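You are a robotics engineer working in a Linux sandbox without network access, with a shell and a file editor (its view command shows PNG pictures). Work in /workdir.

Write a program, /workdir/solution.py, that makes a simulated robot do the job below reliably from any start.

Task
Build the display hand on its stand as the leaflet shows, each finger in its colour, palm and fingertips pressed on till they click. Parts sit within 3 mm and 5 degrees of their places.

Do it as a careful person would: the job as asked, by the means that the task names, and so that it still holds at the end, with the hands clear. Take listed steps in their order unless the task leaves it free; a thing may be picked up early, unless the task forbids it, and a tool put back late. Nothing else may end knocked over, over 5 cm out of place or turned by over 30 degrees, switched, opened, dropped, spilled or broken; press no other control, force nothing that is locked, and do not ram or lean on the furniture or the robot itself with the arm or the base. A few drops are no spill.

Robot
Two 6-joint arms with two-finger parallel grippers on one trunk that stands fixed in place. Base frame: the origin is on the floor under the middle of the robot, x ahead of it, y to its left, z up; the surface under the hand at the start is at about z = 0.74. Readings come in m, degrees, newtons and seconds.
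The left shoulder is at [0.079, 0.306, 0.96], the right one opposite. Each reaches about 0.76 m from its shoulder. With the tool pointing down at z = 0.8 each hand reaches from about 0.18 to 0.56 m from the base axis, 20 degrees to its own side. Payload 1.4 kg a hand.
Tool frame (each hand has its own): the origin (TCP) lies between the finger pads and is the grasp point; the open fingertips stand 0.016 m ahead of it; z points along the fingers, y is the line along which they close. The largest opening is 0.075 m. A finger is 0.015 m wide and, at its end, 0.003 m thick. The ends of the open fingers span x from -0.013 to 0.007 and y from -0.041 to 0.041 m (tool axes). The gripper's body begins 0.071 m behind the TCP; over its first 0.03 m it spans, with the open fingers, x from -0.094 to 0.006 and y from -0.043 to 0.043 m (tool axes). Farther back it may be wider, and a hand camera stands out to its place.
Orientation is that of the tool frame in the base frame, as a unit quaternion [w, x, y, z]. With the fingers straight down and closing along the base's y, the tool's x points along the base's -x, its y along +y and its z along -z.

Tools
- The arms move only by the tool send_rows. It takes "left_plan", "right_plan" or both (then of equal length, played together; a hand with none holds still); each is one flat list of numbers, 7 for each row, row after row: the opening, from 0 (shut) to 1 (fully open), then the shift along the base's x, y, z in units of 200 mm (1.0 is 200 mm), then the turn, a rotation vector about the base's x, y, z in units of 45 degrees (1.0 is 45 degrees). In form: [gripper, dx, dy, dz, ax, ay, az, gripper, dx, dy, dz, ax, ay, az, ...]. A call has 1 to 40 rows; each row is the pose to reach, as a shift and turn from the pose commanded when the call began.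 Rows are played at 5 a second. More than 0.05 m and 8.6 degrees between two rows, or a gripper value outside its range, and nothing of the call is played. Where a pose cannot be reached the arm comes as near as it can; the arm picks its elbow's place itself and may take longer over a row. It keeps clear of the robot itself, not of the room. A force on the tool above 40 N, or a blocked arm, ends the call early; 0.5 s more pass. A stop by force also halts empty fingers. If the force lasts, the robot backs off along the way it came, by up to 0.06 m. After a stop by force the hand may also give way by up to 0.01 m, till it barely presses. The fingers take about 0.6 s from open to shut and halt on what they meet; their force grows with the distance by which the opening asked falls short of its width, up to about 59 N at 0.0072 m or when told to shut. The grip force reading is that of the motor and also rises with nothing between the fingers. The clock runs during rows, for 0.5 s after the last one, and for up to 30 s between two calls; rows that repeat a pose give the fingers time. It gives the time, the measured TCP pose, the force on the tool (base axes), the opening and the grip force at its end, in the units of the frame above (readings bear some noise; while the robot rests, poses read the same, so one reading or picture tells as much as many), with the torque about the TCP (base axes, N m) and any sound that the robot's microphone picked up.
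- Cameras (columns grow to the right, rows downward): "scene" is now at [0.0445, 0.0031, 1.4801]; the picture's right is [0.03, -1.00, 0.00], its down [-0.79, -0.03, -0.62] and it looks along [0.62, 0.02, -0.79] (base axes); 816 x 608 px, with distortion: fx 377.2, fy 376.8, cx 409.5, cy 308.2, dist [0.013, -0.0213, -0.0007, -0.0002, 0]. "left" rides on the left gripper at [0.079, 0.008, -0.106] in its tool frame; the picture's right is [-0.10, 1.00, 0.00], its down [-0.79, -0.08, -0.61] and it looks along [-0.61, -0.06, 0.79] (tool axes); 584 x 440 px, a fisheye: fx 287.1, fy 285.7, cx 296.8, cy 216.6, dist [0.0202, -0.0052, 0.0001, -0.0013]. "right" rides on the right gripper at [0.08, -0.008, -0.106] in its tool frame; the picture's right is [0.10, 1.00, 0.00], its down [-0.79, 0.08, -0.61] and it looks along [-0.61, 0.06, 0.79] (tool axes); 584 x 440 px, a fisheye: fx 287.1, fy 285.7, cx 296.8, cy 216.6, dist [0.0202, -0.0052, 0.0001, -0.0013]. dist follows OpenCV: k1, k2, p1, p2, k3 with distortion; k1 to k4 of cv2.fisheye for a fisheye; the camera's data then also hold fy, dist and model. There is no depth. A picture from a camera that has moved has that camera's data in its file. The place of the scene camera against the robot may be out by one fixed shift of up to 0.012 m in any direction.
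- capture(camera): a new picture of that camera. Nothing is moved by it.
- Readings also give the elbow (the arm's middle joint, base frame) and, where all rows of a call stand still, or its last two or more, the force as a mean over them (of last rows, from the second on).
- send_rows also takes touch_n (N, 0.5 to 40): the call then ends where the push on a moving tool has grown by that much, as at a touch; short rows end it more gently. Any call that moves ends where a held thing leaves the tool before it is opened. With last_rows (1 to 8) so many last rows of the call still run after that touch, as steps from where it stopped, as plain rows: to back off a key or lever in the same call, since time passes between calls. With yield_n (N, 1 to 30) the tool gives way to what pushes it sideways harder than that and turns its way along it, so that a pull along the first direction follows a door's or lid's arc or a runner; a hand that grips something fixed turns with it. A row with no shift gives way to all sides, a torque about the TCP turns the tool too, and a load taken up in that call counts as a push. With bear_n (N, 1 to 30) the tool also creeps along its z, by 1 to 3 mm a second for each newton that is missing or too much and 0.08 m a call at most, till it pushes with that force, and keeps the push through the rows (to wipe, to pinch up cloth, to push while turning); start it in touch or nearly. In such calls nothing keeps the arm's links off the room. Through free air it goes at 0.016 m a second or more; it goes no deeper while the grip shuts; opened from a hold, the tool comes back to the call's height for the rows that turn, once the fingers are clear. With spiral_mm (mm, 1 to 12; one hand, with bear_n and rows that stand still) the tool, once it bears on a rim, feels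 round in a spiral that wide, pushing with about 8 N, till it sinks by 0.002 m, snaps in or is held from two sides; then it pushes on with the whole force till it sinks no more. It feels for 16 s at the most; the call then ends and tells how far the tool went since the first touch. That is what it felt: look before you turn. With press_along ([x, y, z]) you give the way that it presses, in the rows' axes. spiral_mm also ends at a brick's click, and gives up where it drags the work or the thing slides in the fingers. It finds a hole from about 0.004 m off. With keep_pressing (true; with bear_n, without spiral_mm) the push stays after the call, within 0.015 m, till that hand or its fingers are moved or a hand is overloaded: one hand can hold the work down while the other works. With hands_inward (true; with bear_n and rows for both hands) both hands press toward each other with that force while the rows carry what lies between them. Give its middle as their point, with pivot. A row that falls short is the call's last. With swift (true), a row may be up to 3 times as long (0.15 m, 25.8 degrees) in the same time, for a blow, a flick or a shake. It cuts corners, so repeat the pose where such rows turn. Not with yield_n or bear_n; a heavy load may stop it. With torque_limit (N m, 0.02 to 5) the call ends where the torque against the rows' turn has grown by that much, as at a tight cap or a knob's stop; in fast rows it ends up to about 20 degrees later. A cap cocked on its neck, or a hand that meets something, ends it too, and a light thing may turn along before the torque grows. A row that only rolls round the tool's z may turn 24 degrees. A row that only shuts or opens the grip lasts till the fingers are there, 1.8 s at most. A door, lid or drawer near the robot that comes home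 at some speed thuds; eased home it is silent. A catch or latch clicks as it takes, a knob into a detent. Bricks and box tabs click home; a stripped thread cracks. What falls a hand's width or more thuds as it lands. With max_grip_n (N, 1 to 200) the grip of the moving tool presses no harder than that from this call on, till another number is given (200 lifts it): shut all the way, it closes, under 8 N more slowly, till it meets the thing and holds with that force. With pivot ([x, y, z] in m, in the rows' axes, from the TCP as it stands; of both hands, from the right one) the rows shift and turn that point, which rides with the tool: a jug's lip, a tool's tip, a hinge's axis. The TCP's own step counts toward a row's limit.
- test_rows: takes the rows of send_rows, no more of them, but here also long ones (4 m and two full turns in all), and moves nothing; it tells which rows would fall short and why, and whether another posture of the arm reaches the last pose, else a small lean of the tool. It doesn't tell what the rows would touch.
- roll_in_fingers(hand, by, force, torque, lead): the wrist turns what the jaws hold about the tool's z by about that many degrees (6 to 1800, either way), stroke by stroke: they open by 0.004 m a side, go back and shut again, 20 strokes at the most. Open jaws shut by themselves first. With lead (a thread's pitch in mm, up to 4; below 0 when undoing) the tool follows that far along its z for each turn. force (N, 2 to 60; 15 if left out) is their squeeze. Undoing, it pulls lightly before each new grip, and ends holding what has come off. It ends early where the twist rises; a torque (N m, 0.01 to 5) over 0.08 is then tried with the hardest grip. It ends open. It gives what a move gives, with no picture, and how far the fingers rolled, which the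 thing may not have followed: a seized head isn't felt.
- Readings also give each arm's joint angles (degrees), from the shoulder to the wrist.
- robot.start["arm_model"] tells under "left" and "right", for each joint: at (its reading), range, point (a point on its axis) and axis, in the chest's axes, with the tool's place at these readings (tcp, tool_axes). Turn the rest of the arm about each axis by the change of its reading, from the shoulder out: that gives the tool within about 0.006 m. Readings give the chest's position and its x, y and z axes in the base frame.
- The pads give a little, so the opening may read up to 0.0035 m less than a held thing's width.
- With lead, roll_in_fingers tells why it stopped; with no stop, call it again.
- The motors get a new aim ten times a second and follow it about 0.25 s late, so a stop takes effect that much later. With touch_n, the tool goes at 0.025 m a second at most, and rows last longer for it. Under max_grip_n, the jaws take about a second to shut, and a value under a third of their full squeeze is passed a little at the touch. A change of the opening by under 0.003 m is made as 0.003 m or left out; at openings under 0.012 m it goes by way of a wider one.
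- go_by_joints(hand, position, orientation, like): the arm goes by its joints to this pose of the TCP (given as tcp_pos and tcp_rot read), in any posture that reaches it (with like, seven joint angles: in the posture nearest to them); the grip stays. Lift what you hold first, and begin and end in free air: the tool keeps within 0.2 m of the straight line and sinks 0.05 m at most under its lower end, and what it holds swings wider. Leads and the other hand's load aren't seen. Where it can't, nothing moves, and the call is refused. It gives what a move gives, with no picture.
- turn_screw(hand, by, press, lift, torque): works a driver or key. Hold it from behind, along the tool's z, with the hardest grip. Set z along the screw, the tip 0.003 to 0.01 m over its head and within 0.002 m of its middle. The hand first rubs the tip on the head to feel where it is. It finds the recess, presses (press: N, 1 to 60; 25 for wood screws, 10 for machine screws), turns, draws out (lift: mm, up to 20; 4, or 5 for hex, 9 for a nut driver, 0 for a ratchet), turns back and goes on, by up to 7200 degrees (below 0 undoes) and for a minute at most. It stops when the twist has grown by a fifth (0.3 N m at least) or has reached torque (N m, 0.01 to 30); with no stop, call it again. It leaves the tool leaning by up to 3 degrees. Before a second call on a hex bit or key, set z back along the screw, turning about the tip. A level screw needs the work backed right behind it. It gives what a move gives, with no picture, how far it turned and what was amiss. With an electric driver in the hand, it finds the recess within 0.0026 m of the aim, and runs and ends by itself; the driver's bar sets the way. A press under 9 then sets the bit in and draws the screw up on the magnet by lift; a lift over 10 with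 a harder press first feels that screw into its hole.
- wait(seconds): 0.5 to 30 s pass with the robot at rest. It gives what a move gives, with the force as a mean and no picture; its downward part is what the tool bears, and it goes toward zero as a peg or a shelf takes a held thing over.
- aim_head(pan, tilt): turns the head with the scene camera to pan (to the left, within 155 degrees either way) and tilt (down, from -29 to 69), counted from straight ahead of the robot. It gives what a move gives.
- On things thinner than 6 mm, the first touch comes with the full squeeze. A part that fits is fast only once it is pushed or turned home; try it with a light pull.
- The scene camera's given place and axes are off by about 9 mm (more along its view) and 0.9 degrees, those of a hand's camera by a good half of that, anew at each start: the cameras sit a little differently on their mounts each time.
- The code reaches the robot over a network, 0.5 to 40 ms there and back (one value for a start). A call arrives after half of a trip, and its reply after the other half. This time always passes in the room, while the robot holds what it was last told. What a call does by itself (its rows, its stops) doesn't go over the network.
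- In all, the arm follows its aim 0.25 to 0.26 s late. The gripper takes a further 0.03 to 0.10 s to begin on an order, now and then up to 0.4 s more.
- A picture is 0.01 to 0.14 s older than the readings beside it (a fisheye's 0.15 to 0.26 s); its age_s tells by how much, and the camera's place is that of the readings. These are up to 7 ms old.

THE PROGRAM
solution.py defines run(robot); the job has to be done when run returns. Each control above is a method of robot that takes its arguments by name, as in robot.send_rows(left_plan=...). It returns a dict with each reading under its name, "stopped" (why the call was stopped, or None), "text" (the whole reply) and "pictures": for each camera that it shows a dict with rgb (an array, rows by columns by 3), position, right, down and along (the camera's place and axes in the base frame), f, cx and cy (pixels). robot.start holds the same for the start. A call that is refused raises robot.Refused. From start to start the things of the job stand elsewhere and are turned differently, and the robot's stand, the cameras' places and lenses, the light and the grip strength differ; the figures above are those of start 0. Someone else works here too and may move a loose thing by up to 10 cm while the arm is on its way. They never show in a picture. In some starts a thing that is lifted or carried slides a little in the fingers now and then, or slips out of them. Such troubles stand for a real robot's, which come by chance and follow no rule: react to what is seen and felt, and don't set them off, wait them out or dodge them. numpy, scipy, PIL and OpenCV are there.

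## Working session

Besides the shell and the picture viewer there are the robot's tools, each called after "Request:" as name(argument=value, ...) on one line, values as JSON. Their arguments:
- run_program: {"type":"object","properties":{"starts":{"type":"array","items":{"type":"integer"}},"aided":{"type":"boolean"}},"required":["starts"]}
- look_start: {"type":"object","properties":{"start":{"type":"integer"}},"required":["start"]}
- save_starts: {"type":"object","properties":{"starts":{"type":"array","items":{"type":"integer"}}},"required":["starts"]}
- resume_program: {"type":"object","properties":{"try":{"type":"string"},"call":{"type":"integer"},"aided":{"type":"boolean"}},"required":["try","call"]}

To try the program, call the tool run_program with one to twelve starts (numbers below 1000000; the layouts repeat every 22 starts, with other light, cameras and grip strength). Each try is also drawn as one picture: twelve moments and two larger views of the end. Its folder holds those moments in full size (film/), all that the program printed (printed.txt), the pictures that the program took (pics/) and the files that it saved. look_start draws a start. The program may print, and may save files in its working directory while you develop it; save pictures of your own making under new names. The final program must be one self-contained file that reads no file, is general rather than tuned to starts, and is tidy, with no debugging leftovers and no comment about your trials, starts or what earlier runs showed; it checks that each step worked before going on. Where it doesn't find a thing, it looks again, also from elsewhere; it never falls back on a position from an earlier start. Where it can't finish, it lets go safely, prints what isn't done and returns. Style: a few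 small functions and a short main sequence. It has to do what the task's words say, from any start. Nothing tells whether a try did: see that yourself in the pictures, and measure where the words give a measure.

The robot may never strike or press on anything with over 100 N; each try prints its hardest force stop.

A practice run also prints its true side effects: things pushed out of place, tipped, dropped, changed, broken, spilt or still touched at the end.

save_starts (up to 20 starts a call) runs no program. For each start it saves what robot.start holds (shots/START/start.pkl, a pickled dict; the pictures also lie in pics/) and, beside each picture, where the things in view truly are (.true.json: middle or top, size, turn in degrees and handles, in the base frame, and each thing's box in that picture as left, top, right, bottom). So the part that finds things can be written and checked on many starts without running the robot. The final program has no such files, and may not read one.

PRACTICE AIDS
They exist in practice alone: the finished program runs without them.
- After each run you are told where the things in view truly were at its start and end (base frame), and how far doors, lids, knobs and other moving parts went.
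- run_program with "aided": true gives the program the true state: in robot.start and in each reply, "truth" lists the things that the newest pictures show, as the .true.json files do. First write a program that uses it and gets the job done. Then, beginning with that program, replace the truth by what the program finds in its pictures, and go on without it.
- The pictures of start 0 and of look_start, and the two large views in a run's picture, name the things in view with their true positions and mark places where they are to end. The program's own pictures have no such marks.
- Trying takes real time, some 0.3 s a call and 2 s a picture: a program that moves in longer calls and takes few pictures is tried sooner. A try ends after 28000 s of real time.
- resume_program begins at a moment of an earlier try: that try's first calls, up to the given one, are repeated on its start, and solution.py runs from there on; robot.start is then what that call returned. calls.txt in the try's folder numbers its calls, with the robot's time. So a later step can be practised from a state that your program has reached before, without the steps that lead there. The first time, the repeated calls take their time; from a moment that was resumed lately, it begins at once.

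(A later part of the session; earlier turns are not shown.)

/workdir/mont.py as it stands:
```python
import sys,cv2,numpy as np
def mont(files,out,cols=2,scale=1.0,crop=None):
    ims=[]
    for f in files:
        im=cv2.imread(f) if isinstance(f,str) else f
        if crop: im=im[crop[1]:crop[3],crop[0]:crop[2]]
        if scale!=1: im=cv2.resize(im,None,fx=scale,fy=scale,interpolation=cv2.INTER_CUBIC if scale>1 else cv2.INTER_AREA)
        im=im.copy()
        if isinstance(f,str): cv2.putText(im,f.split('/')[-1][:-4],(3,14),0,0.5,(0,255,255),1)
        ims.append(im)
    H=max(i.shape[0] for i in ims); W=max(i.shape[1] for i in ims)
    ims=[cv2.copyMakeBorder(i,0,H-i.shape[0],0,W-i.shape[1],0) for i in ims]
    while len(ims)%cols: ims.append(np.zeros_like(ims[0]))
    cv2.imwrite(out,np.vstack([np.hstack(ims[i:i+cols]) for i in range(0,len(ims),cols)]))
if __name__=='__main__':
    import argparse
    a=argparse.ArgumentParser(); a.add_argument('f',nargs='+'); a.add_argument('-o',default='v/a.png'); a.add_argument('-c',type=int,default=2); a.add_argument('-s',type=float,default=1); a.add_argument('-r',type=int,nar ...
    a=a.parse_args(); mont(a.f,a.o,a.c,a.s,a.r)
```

```bash
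cd /workdir && grep -n "fingertip 5" runs/053_start173/out.txt | head -30; awk '/fingertip 5/{c++} c>0' runs/053_start173/out.txt | tail -150 | cut -c1-220; cat dev.py
```

```text
379:MOVE fingertip 5 l115/90 stop[ 0.32 -0.18]lying cost 1.1 4.7 h 0 from [0.64 0.3 ] call 495
387:  NOW fingertip 5 [ 0.33 -0.18  0.75] [1.   0.02 0.  ] 
388:   true fingertip 5 [ 344. -177.  748.] yaw 79.0 tilt 93 z [737. 760.] | est-true [-10.33  -1.4    0.87] tilt 90.0
389:MOVE fingertip 5 r60 seat -12 cost 0.7 0.5 h 0 from [ 0.33 -0.18] call 512
470:  NOW fingertip 5 [ 0.35 -0.19  0.75] [1.   0.05 0.  ] 
471:   true fingertip 5 [ 367. -195.  748.] yaw -86.0 tilt 93 z [737. 760.] | est-true [-12.18   1.36   0.86] tilt 90.0
472:MOVE fingertip 5 r70 seat -12 cost 0.6 0.9 h 0 from [ 0.35 -0.19] call 613
488:  SEATED fingertip 5 [0.06 0.   0.38] call 634
489:   true fingertip 5 [496.  49. 931.] yaw -15.0 tilt 2 z [920. 942.] | est-true [-10.69   0.78   0.75] tilt 0.1
MOVE fingertip 5 l115/90 stop[ 0.32 -0.18]lying cost 1.1 4.7 h 0 from [0.64 0.3 ] call 495
  look 168 call 499 l 1 min 0.87 d 1.5 0.16
  look 169 call 501 l 1 min 0.84 d 0.2 0.04
   nudge [1.93 1.11] rot 0.5
  look 170 call 505 l 1 min 0.72 d 0.0 0.00 held 0.72 d[-0.57  0.18 -0.15] [ 0.24  0.19 -0.33]
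  took width 0.0205
  look 171 call 508 l 1 min 0.83 d 0.0 0.00 held 0.83 d[-0.09  0.07  0.21] [ 0.29 -0.07 -0.12]
  look 172 call 512 l 1 min 0.92 d 0.3 0.02
  NOW fingertip 5 [ 0.33 -0.18  0.75] [1.   0.02 0.  ] 
   true fingertip 5 [ 344. -177.  748.] yaw 79.0 tilt 93 z [737. 760.] | est-true [-10.33  -1.4    0.87] tilt 90.0
MOVE fingertip 5 r60 seat -12 cost 0.7 0.5 h 0 from [ 0.33 -0.18] call 512
  look 173 call 516 r 2 min 0.78 d 0.4 0.24
  look 174 call 518 r 1 min 0.61 d 1.1 0.11
   nudge [1.54 1.04] rot 0.7
  look 175 call 522 r 3 min 0.65 d 0.6 0.17 held 0.83 d[-1.46 -0.15 -0.5 ] [ 0.2   0.24 -0.34]
  took width 0.0158
  look 176 call 525 r 3 min 0.47 d 1.1 0.22 held 0.00 d[-0.   -0.    0.01] [-0. -0.  0.]
  look 177 call 527 r 3 min 0.58 d 1.1 0.17 held 0.00 d[-0.   -0.    0.01] [-0. -0.  0.]
  look 178 call 528 s 7 min 0.52 d 0.0 0.00 held 0.00 d[0. 0. 0.] [ 0. -0. -0.]
   nudge [0.96 0.66] rot 1.0
  look 179 call 530 r 4 min 0.55 d 0.5 0.06 held 0.00 d[-0. -0.  0.] [-0. -0.  0.]
  look 180 call 531 s 8 min 0.59 d 0.0 0.00 held 0.91 d[ 8.39  0.38 33.04] [ 0.   -3.03  0.02]
   nudge [2.65 0.43] rot 0.5
  look 181 call 534 r 3 min 0.61 d 0.6 0.12 held 0.00 d[ 0.02 -0.   -0.03] [-0.   -0.01  0.  ]
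  look 182 call 535 s 7 min 0.66 d 0.0 0.00 held 0.00 d[-0.01  0.    0.01] [-0.  0.  0.]
   nudge [1.13 0.56] rot 0.8
  look 183 call 537 r 3 min 0.51 d 0.8 0.08 held 0.00 d[ 0.02 -0.   -0.05] [ 0.    0.01 -0.  ]
  look 184 call 538 s 7 min 0.67 d 0.0 0.00 held 0.00 d[-0.    0.    0.01] [-0.  0.  0.]
   nudge [1.24 0.98 0.27] rot 1.6
   dip [-0.42  0.72 -6.33]
   click False pushes 9:-9.6
  MISS (0, 0) [-6.    5.15 -9.56] [2.0, 0.0, -0.7]
  look 185 call 545 r 3 min 0.56 d 0.5 0.05 held 0.00 d[ 0.01 -0.   -0.04] [-0.  0.  0.]
  look 186 call 546 s 7 min 0.68 d 0.0 0.00 held 0.00 d[-0.01  0.    0.  ] [-0.  0.  0.]
   nudge [1.35 1.79 1.01 1.29 2.44 0.64] rot 1.6
  look 187 call 552 r 3 min 0.64 d 0.4 0.09 held 0.00 d[-0.   -0.   -0.01] [-0. -0.  0.]
  look 188 call 553 s 7 min 0.67 d 0.0 0.00 held 0.00 d[-0.    0.    0.01] [-0.  0.  0.]
   nudge [0.94 0.25] rot 0.8
  look 189 call 555 r 3 min 0.57 d 0.6 0.09 held 0.00 d[ 0.   -0.   -0.02] [ 0. -0. -0.]
  look 190 call 556 s 7 min 0.67 d 0.0 0.00 held 0.00 d[-0.  0.  0.] [-0. -0.  0.]
   nudge [0.28] rot 0.9
   dip [-1.04  0.96 -3.51]
   wiggle [-11.42   9.49 -22.89]
   click False pushes 9:-28.8
  MISS (0, 0) [-18.02  18.66 -28.76] [0.2, 0.5, -0.5]
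  look 191 call 562 r 3 min 0.56 d 0.4 0.06 held 0.00 d[-0.   -0.   -0.02] [-0.  0.  0.]
  look 192 call 563 s 7 min 0.67 d 0.0 0.00 held 0.00 d[0. 0. 0.] [-0.  0.  0.]
   nudge [2.12 1.06 0.74] rot 1.0
  look 193 call 566 r 3 min 0.58 d 0.4 0.07 held 0.00 d[-0. -0. -0.] [-0. -0.  0.]
  look 194 call 567 s 7 min 0.67 d 0.0 0.00 held 0.00 d[0. 0. 0.] [-0.  0.  0.]
   nudge [0.67] rot 0.9
   dip [-0.31  3.51 -3.84]
   wiggle [ -9.08   9.85 -19.67]
   click False pushes 9:-13.8
  MISS (0, 2.5) [-10.75  11.96 -13.77] [-2.9, -1.8, 0.3]
  look 195 call 573 r 3 min 0.54 d 0.9 0.21 held 0.00 d[-0.01  0.   -0.02] [ 0.  0. -0.]
  look 196 call 574 s 7 min 0.68 d 0.0 0.00 held 0.00 d[0. 0. 0.] [-0.  0.  0.]
   nudge [3.86 0.97 0.77] rot 0.5
  look 197 call 577 r 3 min 0.54 d 0.7 0.15 held 0.00 d[-0.   -0.   -0.01] [-0. -0.  0.]
  look 198 call 578 s 7 min 0.68 d 0.0 0.00 held 0.00 d[-0.  0.  0.] [-0.  0.  0.]
   nudge [1.09 0.39] rot 1.1
  look 199 call 580 r 3 min 0.51 d 0.1 0.01 held 0.00 d[-0.   -0.   -0.01] [ 0.  0. -0.]
  look 200 call 581 s 7 min 0.68 d 0.0 0.00 held 0.00 d[-0.  0. -0.] [-0.  0.  0.]
   nudge [0.45] rot 1.0
   dip [-0.51 -0.87 -5.96]
   click False pushes 9:-10.2
  MISS (0, -2.5) [ -6.3    3.11 -10.19] [-1.2, -1.4, -0.9]
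  look 201 call 586 r 3 min 0.55 d 0.6 0.08 held 0.00 d[-0.   -0.   -0.01] [0. 0. 0.]
  look 202 call 587 s 7 min 0.68 d 0.0 0.00 held 0.00 d[ 0.  0. -0.] [-0. -0.  0.]
   nudge [4.18 0.42] rot 1.0
  look 203 call 589 r 3 min 0.52 d 0.5 0.09 held 0.00 d[ 0. -0.  0.] [-0.  0.  0.]
  look 204 call 590 s 7 min 0.68 d 0.0 0.00 held 0.00 d[ 0.  0. -0.] [-0.  0.  0.]
   nudge [0.59] rot 0.9
   dip [ 2.34 -0.36 -3.58]
   wiggle [ -5.41   4.46 -19.2 ]
   click False pushes 9:-10.5
  MISS (2.5, 0) [ -6.01   4.69 -10.53] [-3.6, -1.4, 0.0]
  look 205 call 596 r 3 min 0.67 d 0.6 0.08 held 0.00 d[ 0.   -0.   -0.01] [-0.  0.  0.]
  look 206 call 597 s 7 min 0.68 d 0.0 0.00 held 0.00 d[ 0.  0. -0.] [-0.  0.  0.]
   nudge [2.21 0.58] rot 1.6
  look 207 call 599 r 3 min 0.59 d 0.5 0.08 held 0.00 d[-0. -0. -0.] [-0. -0. -0.]
  look 208 call 600 s 7 min 0.69 d 0.0 0.00 held 0.00 d[0. 0. 0.] [-0.  0.  0.]
   nudge [0.35] rot 1.6
   dip [-2.52 -1.09 -3.36]
   wiggle [-10.2    2.99 -18.35]
   click False pushes 9:-10.4
  MISS (-2.5, 0) [ -8.81   5.79 -10.39] [3.0, 1.1, 1.4]
  look 209 call 607 r 1 min 0.81 d 0.0 0.03 held 0.00 d[ 0.   -0.    0.01] [ 0.  0. -0.]
  look 210 call 611 r 4 min 0.59 d 2.3 0.23
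 OVERVIEW []
  look 211 call 613 s 8 min 0.68 d 0.0 0.00
  NOW fingertip 5 [ 0.35 -0.19  0.75] [1.   0.05 0.  ] 
   true fingertip 5 [ 367. -195.  748.] yaw -86.0 tilt 93 z [737. 760.] | est-true [-12.18   1.36   0.86] tilt 90.0
MOVE fingertip 5 r70 seat -12 cost 0.6 0.9 h 0 from [ 0.35 -0.19] call 613
  look 212 call 615 r 4 min 0.62 d 0.5 0.06
  look 213 call 617 r 2 min 0.60 d 0.9 0.09
   nudge [1.71 0.13] rot 1.0
  look 214 call 621 r 4 min 0.58 d 0.3 0.12 held 0.86 d[-0.64 -0.09 -0.02] [ 0.11  0.74 -0.36]
  took width 0.0158
  look 215 call 624 r 2 min 0.54 d 1.1 0.20 held 0.00 d[-0. -0.  0.] [-0. -0.  0.]
  look 216 call 626 r 3 min 0.65 d 1.3 0.32 held 0.00 d[ 0. -0.  0.] [-0. -0.  0.]
  look 217 call 627 s 8 min 0.46 d 0.0 0.00 held 0.46 d[-0.13  0.    0.06] [-0.   -0.07  0.01]
   nudge [0.89] rot 0.2
   dip [ 0.86 -0.08 -1.57]
   wiggle [ 0.33  0.02 -3.11]
  ! 631 None ['heard: snap']
   click True pushes 9:5.2,17:0.3
  in (0, 0) [-1.08 -1.    0.29] [-4.5, -1.0, -0.7]
  look 218 call 634 r 3 min 0.65 d 0.6 0.05
  SEATED fingertip 5 [0.06 0.   0.38] call 634
   true fingertip 5 [496.  49. 931.] yaw -15.0 tilt 2 z [920. 942.] | est-true [-10.69   0.78   0.75] tilt 0.1
  look 219 call 638 l 13 min 0.55 d 0.8 0.15
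  seen [] z [ 69.26 109.85 118.56 120.5  127.39] fit [0.91 0.89 0.96 0.92 0.88]
END []
real 1233 in calls 938 calls 639 looks 219

# ---- development harness
import pickle,time,sys,traceback,os
def P(*a):
    with open('out.txt','a') as f: print(*a,file=f)
class Tap:
    def __init__(s,robot): s.r=robot; s.start=robot.start; s.Refused=robot.Refused; s.log=[('start',None,robot.start)]; s.n=0; s.truth=robot.start.get('truth'); s.real=0
    def __getattr__(s,name):
        def f(**kw):
            t=time.time(); r=getattr(s.r,name)(**kw); s.real+=time.time()-t; s.n+=1
            if 'truth' in r and r['truth']: s.truth=r['truth']
            s.log.append((name,kw,{k:({c:{a:b for a,b in p.items() if a!='rgb'} for c,p in v.items()} if k=='pictures' else v) for k,v in r.items()}))
            extra=[l for l in r['text'].split('\n') if l and not l.startswith(('t:','left_','right_','chest','head','stops so','stopped in')) and 'joints allow' not in l]
            if name!='capture' and (extra or r['stopped']): P('  !',s.n,r['stopped'],extra)
            return r
        return f
LOOKS=[0]; VERB=[1]; TAP=[None]; SAVE=[True]
W=[None]; _sight=World.sight
def sight(s,*a,**k): W[0]=s; return _sight(s,*a,**k)
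World.sight=sight
_study=Sight.study
def study(s,*a,**k):
    arm=s.camera.parent; pre=arm.pose() if arm else None; held=[t for t in s.things if isinstance(t.parent,ArmModel) and arm in(None,t.parent)]; h0=[t.local() for t in held]
    os.makedirs('snap',exist_ok=True); pickle.dump((snap(W[0]),TAP[0].n,arm.hand if arm else 'scene'),open(f'snap/{LOOKS[0]+1:03d}.pkl','wb'))
    f=_study(s,*a,**k); LOOKS[0]+=1; s.LAST=f; globals()['LAST']=s
    if SAVE[0]: os.makedirs('see',exist_ok=True); cv2.imwrite(f'see/{LOOKS[0]:03d}.jpg',draw(s),[1,85])
    if OBSERVE: collect(s,.3)
    if VERB[0]:
        d=inverse(pre)@arm.pose() if arm else np.eye(4); lost=[t.name for t in s.things if t.lost or not t.known]
        P(f'  look {LOOKS[0]} call {TAP[0].n}',arm.hand[0] if arm else 's',len(f),'min %.2f'%min(f.values(),default=0),'d %.1f %.2f'%(np.linalg.norm(d[:3,3])/MM,np.linalg.norm(rotvec(d))/DEG),
          *[f"held {f.get(t,0):.2f} d{(t.local()-T)[:3,3]/MM} {rotvec(t.local()@inverse(T))/DEG}" for t,T in zip(held,h0)],*(['lost',lost] if lost else []))
    return f
Sight.study=study; OBSERVE=False
_shift=Arm.shift
def shift(s,c):
    q=s.model.q; r=_shift(s,c)
    if VERB[0]>1: P('    shift',c/DEG,'got',(s.model.q-q)/DEG)
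    return r
Arm.shift=shift
def true_of(w,t):
    tr=TAP[0].truth
    if not tr: return None
    c=centre(t); kind={'stand':'hand stand'}.get(t.name,t.name.split()[-1] if 'tip' not in t.name else 'fingertip')
    o=[x for x in tr if kind in x['name']]
    if not o: return None
    return min(o,key=lambda x:np.linalg.norm(np.array(x['centre'])-c))
def tell(w,*ts):
    for t in ts:
        x=true_of(w,t)
        if x: P('   true',t.name,np.array(x['centre'])*1000,'yaw',x['yaw'],'tilt',x['tilt'],'z',np.array(x['foot_top_z'])*1000,'| est-true',(centre(t)-x['centre'])*1000,'tilt %.1f'%(np.arccos(np.clip(t.pose()[2,2],-1,1))/DEG))
def wrapm(cls,name,before=None,after=None):
    f=getattr(cls,name)
    def g(s,*a,**k):
        if before: before(s,*a,**k)
        try: r=f(s,*a,**k)
        except Slipped: P(f'  SLIP in {name} call',TAP[0].n); raise
        if after: after(s,r,*a,**k)
        return r
    setattr(cls,name,g)
def gs(g): return f"{g.hand[0]}{g.hold.lean}"+(f'/{g.hold.skew}' if g.hold.skew else '')
def after_carry(s,r,m,seat=None):
    t=m.thing
    if seat and t.parent is seat.support: P('  SEATED',t.name,(t.local()[:3,3]/MM-(seat.x,0,seat.z)),'call',TAP[0].n)
    else: P('  NOW',t.name,t.middle(),t.pose()[:3,2],'lost' if t.lost else '')
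    tell(s.world,t)
wrapm(Builder,'carry',lambda s,m,seat=None:P('MOVE',m.thing.name,gs(m.grip),'seat %d'%seat.x if seat else 'stop'+str(m.put.place.T[:2,3])+('up' if m.put.place.T[2,2]>.5 else 'lying'),'cost %.1f %.1f h %.0f'%(m.take.cost,m.put.cost,m.put.height/MM),'from',m.thing.middle()[:2],'call',TAP[0].n),after_carry)
wrapm(Builder,'drag',lambda s,t,a,*r:P('DRAG',t.name,a.hand,t.middle(),'call',TAP[0].n),lambda s,r,t,*a:P('  NOW',t.middle(),t.lost))
wrapm(Builder,'free',lambda s,t:P('FREE',t.name,t.middle(),'call',TAP[0].n))
wrapm(Builder,'unseen',None,lambda s,r,p:P('  UNSEEN' if r else '  seen',[t.name for t in r],'z',np.array([t.local()[2,3] for t in p])/MM,'fit',np.array([LAST.fits.get(t,0) for t in p])))
wrapm(Builder,'overview',lambda s:P(' OVERVIEW',[t.name for t in s.things.values() if t.lost or not t.known]))
wrapm(Builder,'take',None,lambda s,r,a,m:P('  took' if r else '  NOT TAKEN','width',a.span))
wrapm(Threading,'attempt',None,lambda s,r,a:P('  in' if r else '  MISS',a,s.offset()/MM,s.arm.read('wrist_force')))
wrapm(Threading,'align',lambda s,a:globals().update(THR=s))
wrapm(Arm,'dip',None,lambda s,r,*a:P('   dip',THR.offset()/MM-(0,0,THR.seat.entry)))
wrapm(Arm,'wiggle',None,lambda s,r,*a:P('   wiggle',THR.offset()/MM-(0,0,THR.seat.entry)))
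PU=[]
wrapm(Arm,'push',None,lambda s,r,T,f:PU.append('%d:%.1f'%(f,THR.offset()[2]/MM)))
wrapm(Arm,'regrip',None,lambda s,r:PU.append('R'))
wrapm(Threading,'press_home',lambda s:PU.clear(),lambda s,r:P('   click',r,'pushes',','.join(PU)))
_run=globals().get('EXPERIMENT') or run
def run(robot):
    tap=TAP[0]=Tap(robot); t0=time.time()
    try: _run(tap); P('END',W[0] and [t.name for t in W[0].loose()])
    except Exception: P(traceback.format_exc()); print(traceback.format_exc()[-600:])
    P('real %.0f in calls %.0f calls %d looks %d'%(time.time()-t0,tap.real,tap.n,LOOKS[0])); pickle.dump(tap.log,open('log.pkl','wb'))
    if OBSERVE: pickle.dump({k:[(vars(o[0]),o[1].name,*o[2:]) for o in v] for k,v in OBS.items()},open('obs.pkl','wb'))
_nudge=Arm.nudge
def nudge(s,point,T,within,dipping=False):
    r=_nudge(s,point,T,within,dipping); P('   nudge',np.array(r)/MM,'rot %.1f'%(np.linalg.norm(rotvec(T@inverse(s.pose())))/DEG)); return r
Arm.nudge=nudge
wrapm(Sight,'measure_mount',None,lambda s,r:P('  mount',s.camera.parent.hand,'fit %.2f'%r,s.belief.x[s.camera.block][:3]/MM))
```

```bash
cd /workdir && python3 mont.py runs/053_start173/see/17[5-9].jpg runs/053_start173/see/180.jpg -c 3 -s 0.55 -o v/a.png; cat dbg.py
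```

```text
import pickle,time,sys
np.set_printoptions(precision=2,suppress=True,linewidth=200)
def draw(s,scale=1.5):
    im=cv2.resize(np.clip(s.picture.rgb[...,::-1]*255,0,255).astype(np.uint8),None,fx=scale,fy=scale,interpolation=cv2.INTER_CUBIC)
    so=s.solids_in_view()
    for t in s.things:
        if not t.known: continue
        X,uv,n,sh=s.contour(t,s.relative(t)[0],so)
        c=(0,0,255) if t.lost else (0,255,255) if t in s.fits else (255,0,255)
        for u in uv: cv2.circle(im,tuple(map(int,np.round((u+.5)*scale-.5))),0,c,-1)
        if len(uv): cv2.putText(im,'%.2f'%s.fits.get(t,0),(int(uv[:,0].max()*scale)+2,int(uv[:,1].mean()*scale)),0,.35,c,1)
    return im
HCOL={.034:'long orange segment',.031:'long red segment',.018:'short red segment',.036:'long yellow segment',.022:'short yellow segment',.032:'long green segment',.019:'short green segment',.025:'long purple segment',.015:'short purple segment'}
def true_map(truth,w):
    out={}
    for t in truth:
        n=t['name']; c=np.array(t['centre'])
        if 'segment' in n: n=HCOL.get(t['size'][2])
        if n=='hand stand': n='stand'
        if n=='fingertip':
            c2=[x for x in w.things.values() if x.colour=='blue' and x.known]
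            n=min(c2,key=lambda x:np.linalg.norm(x.middle()-c)).name if c2 else None
        if n in w.things: out[n]=t
    return out
def centre(t):
    P=np.vstack([s.corners for s in t.solids]); return apply(t.pose(),(P.min(0)+P.max(0))/2)
def compare(truth,w):
    m={n:t for n,t in true_map(truth,w).items() if w.things[n].known}
    A=np.array([centre(w.things[n]) for n in m]); B=np.array([t['centre'] for t in m.values()])
    ok=np.linalg.norm(A-B-np.median(A-B,0),axis=1)<.025
    a,b=A[ok,:2]-A[ok,:2].mean(0),B[ok,:2]-B[ok,:2].mean(0); th=np.arctan2((a[:,0]*b[:,1]-a[:,1]*b[:,0]).sum(),(a*b).sum())
    G=frame(np.r_[B[ok,:2].mean(0),0],turn(z=th))@frame(np.r_[-A[ok,:2].mean(0),0]); e=(apply(G,A)-B)/MM; out={}
    for (n,t),x in zip(m.items(),e):
        T=G@w.things[n].pose(); y=None
        if n in('stand','palm'): y=wrap(heading(T[:3,0])-t['yaw']*DEG,np.pi if n=='stand' else 2*np.pi)/DEG
        if 'tip' in n: y=wrap(heading(T[:3,2])-t['yaw']*DEG)/DEG if abs(T[2,2])<.5 else 999
        out[n]=(x,y)
    return out,G
def zoom(s,t,scale=4,T=None,pad=14):
    X,uv,n,sh=s.contour(t,s.relative(t)[0] if T is None else T,s.solids_in_view()); o=s.picture.edges(t.colour,uv,n,2)
    a=np.maximum(uv.min(0)-pad,0).astype(int); b=(uv.max(0)+pad).astype(int)
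    im=cv2.resize(np.clip(s.picture.rgb[a[1]:b[1],a[0]:b[0],::-1]**.7*255,0,255).astype(np.uint8),None,fx=scale,fy=scale,interpolation=cv2.INTER_CUBIC)
    P=lambda u:tuple(map(int,np.round((u-a+.5)*scale-.5)))
    for u,m,e in zip(uv,n,o):
        if np.isnan(e): cv2.circle(im,P(u),1,(0,0,255),-1)
        else: cv2.line(im,P(u),P(u+m*e*5),(0,255,0)); cv2.circle(im,P(u),0,(255,255,255),-1)
    return im
def snap(w):
    pn=lambda p:None if p is None else p.name if isinstance(p,Thing) else p.hand
    node=lambda n:{k:(pn(v) if k=='parent' else v) for k,v in vars(n).items() if k not in('belief','solids','skin','failures')}
    return dict(x=w.belief.x.copy(),P=w.belief.P.copy(),things={k:node(t) for k,t in w.things.items()},cams={k:node(t) for k,t in w.cameras.items()},arms={h:{k:v for k,v in vars(a).items() if k!='belief'} for h,a in w.arms.items()},
        rest={k:(v if k!='reading' else {a:b for a,b in v.items() if a!='pictures'}) for k,v in vars(w).items() if k not in('robot','belief','things','cameras','arms')})
def restore(w,s):
    for k,v in s["things"].items():
        v.pop("weight",0)
        if "judged_from" in v: v["may_have_toppled"]=v.pop("judged_from")>0
    w.belief.x,w.belief.P=s['x'].copy(),s['P'].copy(); vars(w).update(s['rest'])
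    for h in w.arms: vars(w.arms[h]).update(s['arms'][h])
    for D,S in((w.things,s['things']),(w.cameras,s['cams'])):
        for k,n in D.items(): vars(n).update(S[k]); n.parent=w.things.get(n.parent) or w.arms.get(n.parent)
```

View /workdir/v/a.png

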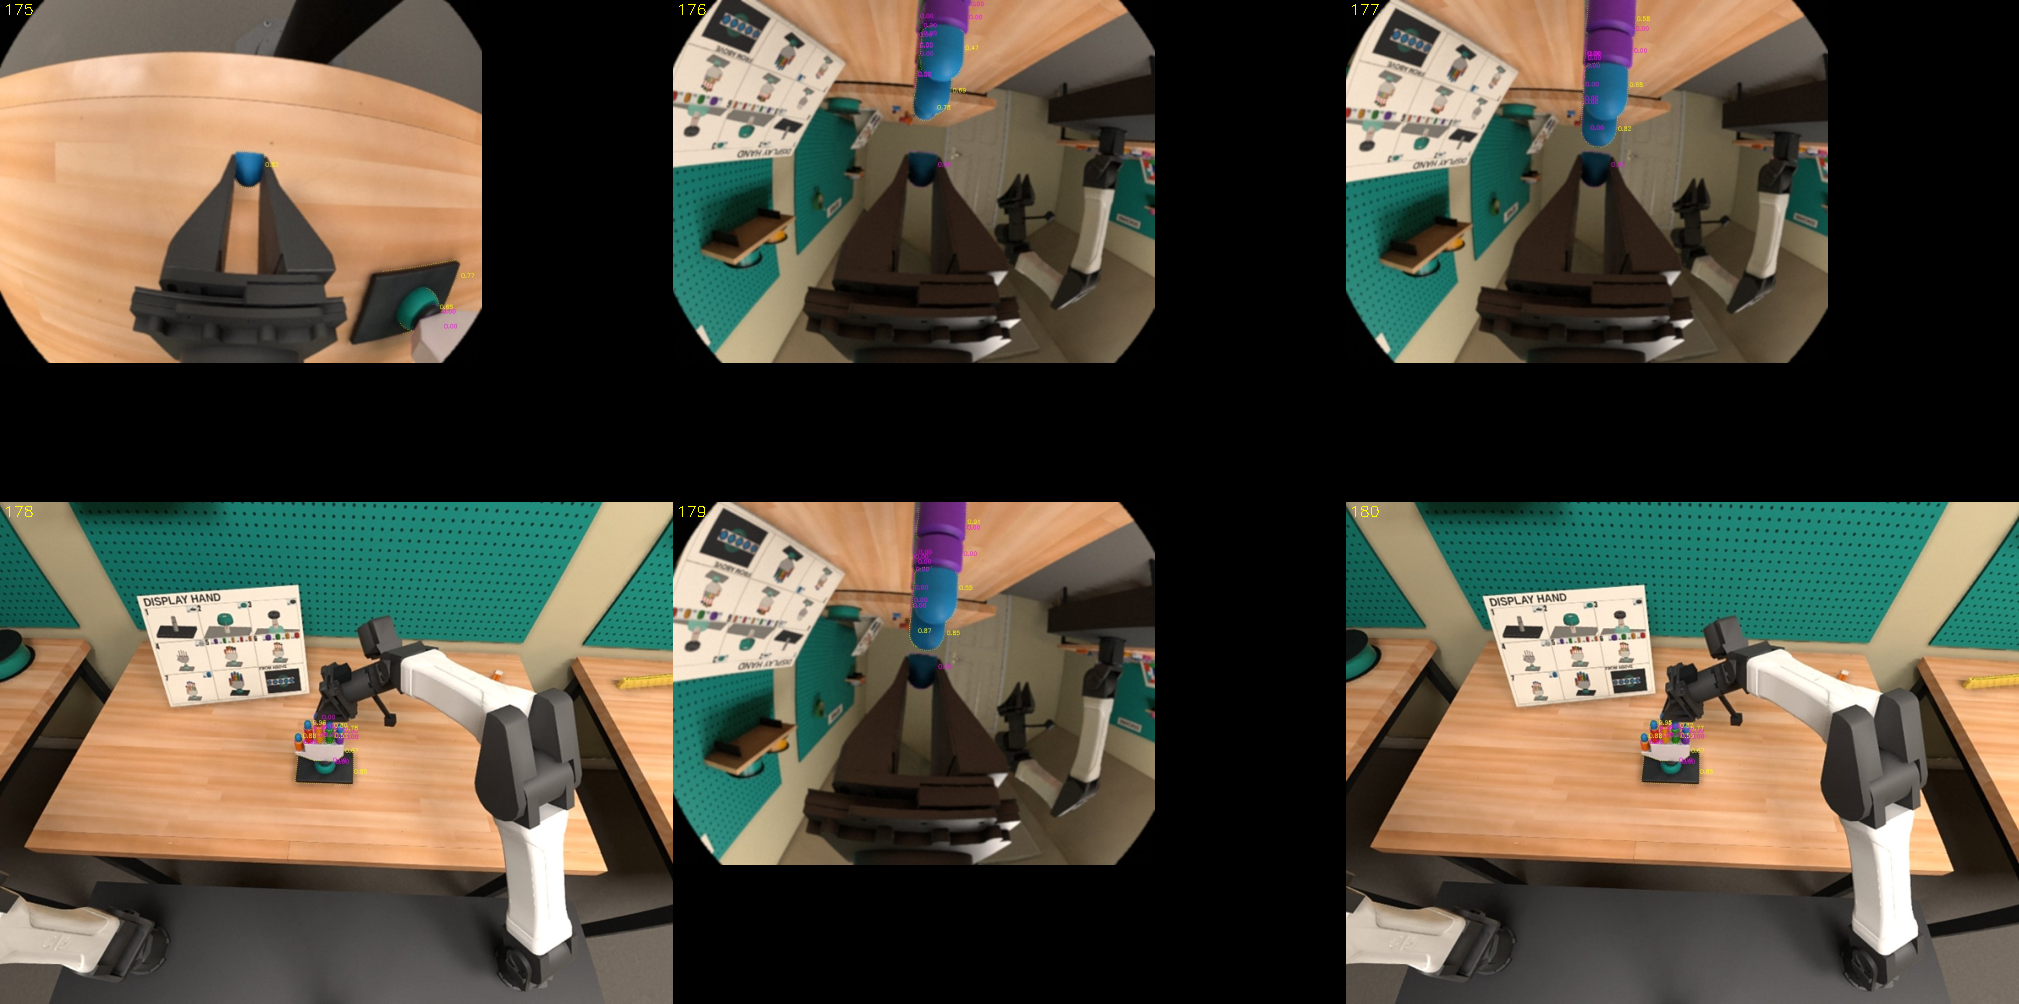

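```bash
cd /workdir && ls runs | tr '\n' ' ' | cut -c1-6000; echo; for r in runs/05[0-3]_*; do [ -f $r/out.txt ] && awk -v r=$r '/^MOVE/{tip=($2=="fingertip" && $5=="seat")} tip && /look/ && /held/ && $5!="s"{n++; if($0~/held 0.00/)z++} END{print r,n,z+0}' $r/out.txt; done; grep -h "held" runs/0[45]*/out.txt | grep " s " | awk '{match($0,/d\[[^]]*\]/); s=substr($0,RSTART+2,RLENGTH-3); split(s,a," "); d=sqrt(a[1]^2+a[2]^2+a[3]^2); if(d>1.5) print d,$0}' | sort -n | tail -20
```

```text
003_start2 004_start0 005_start0 005_start13 005_start19 006_start0 007_start0 008_start0 009_start0 010_start0 011_start0 012_start0 013_start0 014_start0 015_start0 016_start0 017_start0 017_start1 017_start2 017_start3 018_start0 019_start0 020_start0 021_start14 021_start21 021_start3 021_start4 021_start5 021_start6 021_start7 021_start8 022_start0 022_start1 023_start10 023_start11 023_start12 023_start13 023_start14 023_start21 023_start3 023_start4 023_start7 023_start9 024_start12 025_start3 026_start3 027_start10 028_start7 029_start0 029_start1 029_start15 029_start16 029_start17 029_start18 029_start19 029_start20 029_start5 029_start7 030_start20 031_start7 032_start16 033_start5 034_start0 034_start16 034_start19 034_start24 034_start26 034_start28 034_start29 034_start30 034_start32 034_start33 034_start42 034_start5 035_start16 035_start23 035_start25 035_start31 035_start34 035_start35 035_start36 035_start37 035_start38 035_start39 035_start40 035_start60 036_start44 036_start46 036_start49 036_start53 036_start56 036_start57 036_start58 036_start59 036_start63 036_start64 036_start65 036_start82 037_start45 037_start47 037_start48 037_start50 037_start51 037_start52 037_start54 037_start55 037_start61 037_start62 037_start78 037_start85 038_start110 038_start111 038_start112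 038_start113 038_start114 038_start115 038_start116 038_start117 038_start118 038_start119 038_start120 039_start111 040_start111 041_start66 041_start67 041_start68 041_start69 041_start70 041_start71 041_start72 041_start73 042_start72 042_start74 042_start75 042_start76 042_start77 042_start79 042_start80 042_start81 043_start100 043_start102 043_start86 043_start87 043_start91 043_start93 043_start94 043_start98 044_start121 044_start122 044_start123 044_start124 044_start125 044_start126 044_start127 044_start128 044_start129 044_start130 044_start131 044_start133 045_start121 046_start12 047_start88 047_start89 047_start90 047_start92 047_start95 047_start96 048_start134 048_start135 048_start136 048_start137 048_start138 048_start139 048_start140 048_start141 048_start142 048_start143 048_start144 048_start145 049_start144 050_start144 050_start146 050_start147 050_start148 051_start149 051_start150 051_start151 051_start152 051_start153 051_start154 051_start155 051_start156 051_start157 051_start158 051_start159 051_start160 052_start160 053_start165 053_start166 053_start168 053_start173 053_start175 053_start182 053_start186 053_start204 

runs/050_start144 21 11
runs/050_start146 23 0
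runs/050_start147 20 1
runs/050_start148 19 0
runs/052_start160 20 4
runs/053_start165 20 0
runs/053_start166 20 10
runs/053_start168 21 3
runs/053_start173 39 25
runs/053_start175 20 2
runs/053_start182  0
runs/053_start186 19 1
runs/053_start204 20 0
1.56237   look 67 call 162 s 15 min 0.62 d 0.0 0.00 held 0.81 d[ 0.61  0.33 -1.4 ] [-0.16  0.22  0.1 ]
2.35869   look 170 call 498 s 8 min 0.53 d 0.0 0.00 held 0.69 d[ 2.2   0.03 -0.85] [-0.05  0.82  0.01]
2.75264   look 151 call 476 s 9 min 0.51 d 0.0 0.00 held 0.65 d[2.73 0.04 0.35] [-0.02 -1.23  0.03]
2.8575   look 155 call 487 s 9 min 0.50 d 0.0 0.00 held 0.63 d[2.74 0.04 0.81] [-0.02  2.03  0.06]
3.81258   look 149 call 465 s 9 min 0.51 d 0.0 0.00 held 0.76 d[ 3.35  0.03 -1.82] [-0.01  1.55  0.03]
8.9008   look 32 call 85 s 15 min 0.60 d 0.0 0.00 held 0.60 d[2.72 8.37 1.33] [-2.36  0.1   2.87]
9.49752   look 148 call 436 s 8 min 0.62 d 0.0 0.00 held 0.62 d[8.98 0.12 3.09] [-0.02 -0.66  0.04]
9.52988   look 143 call 447 s 8 min 0.61 d 0.0 0.00 held 0.72 d[9.24 0.11 2.33] [0.   0.26 0.01]
34.0907   look 180 call 531 s 8 min 0.59 d 0.0 0.00 held 0.91 d[ 8.39  0.38 33.04] [ 0.   -3.03  0.02]
```

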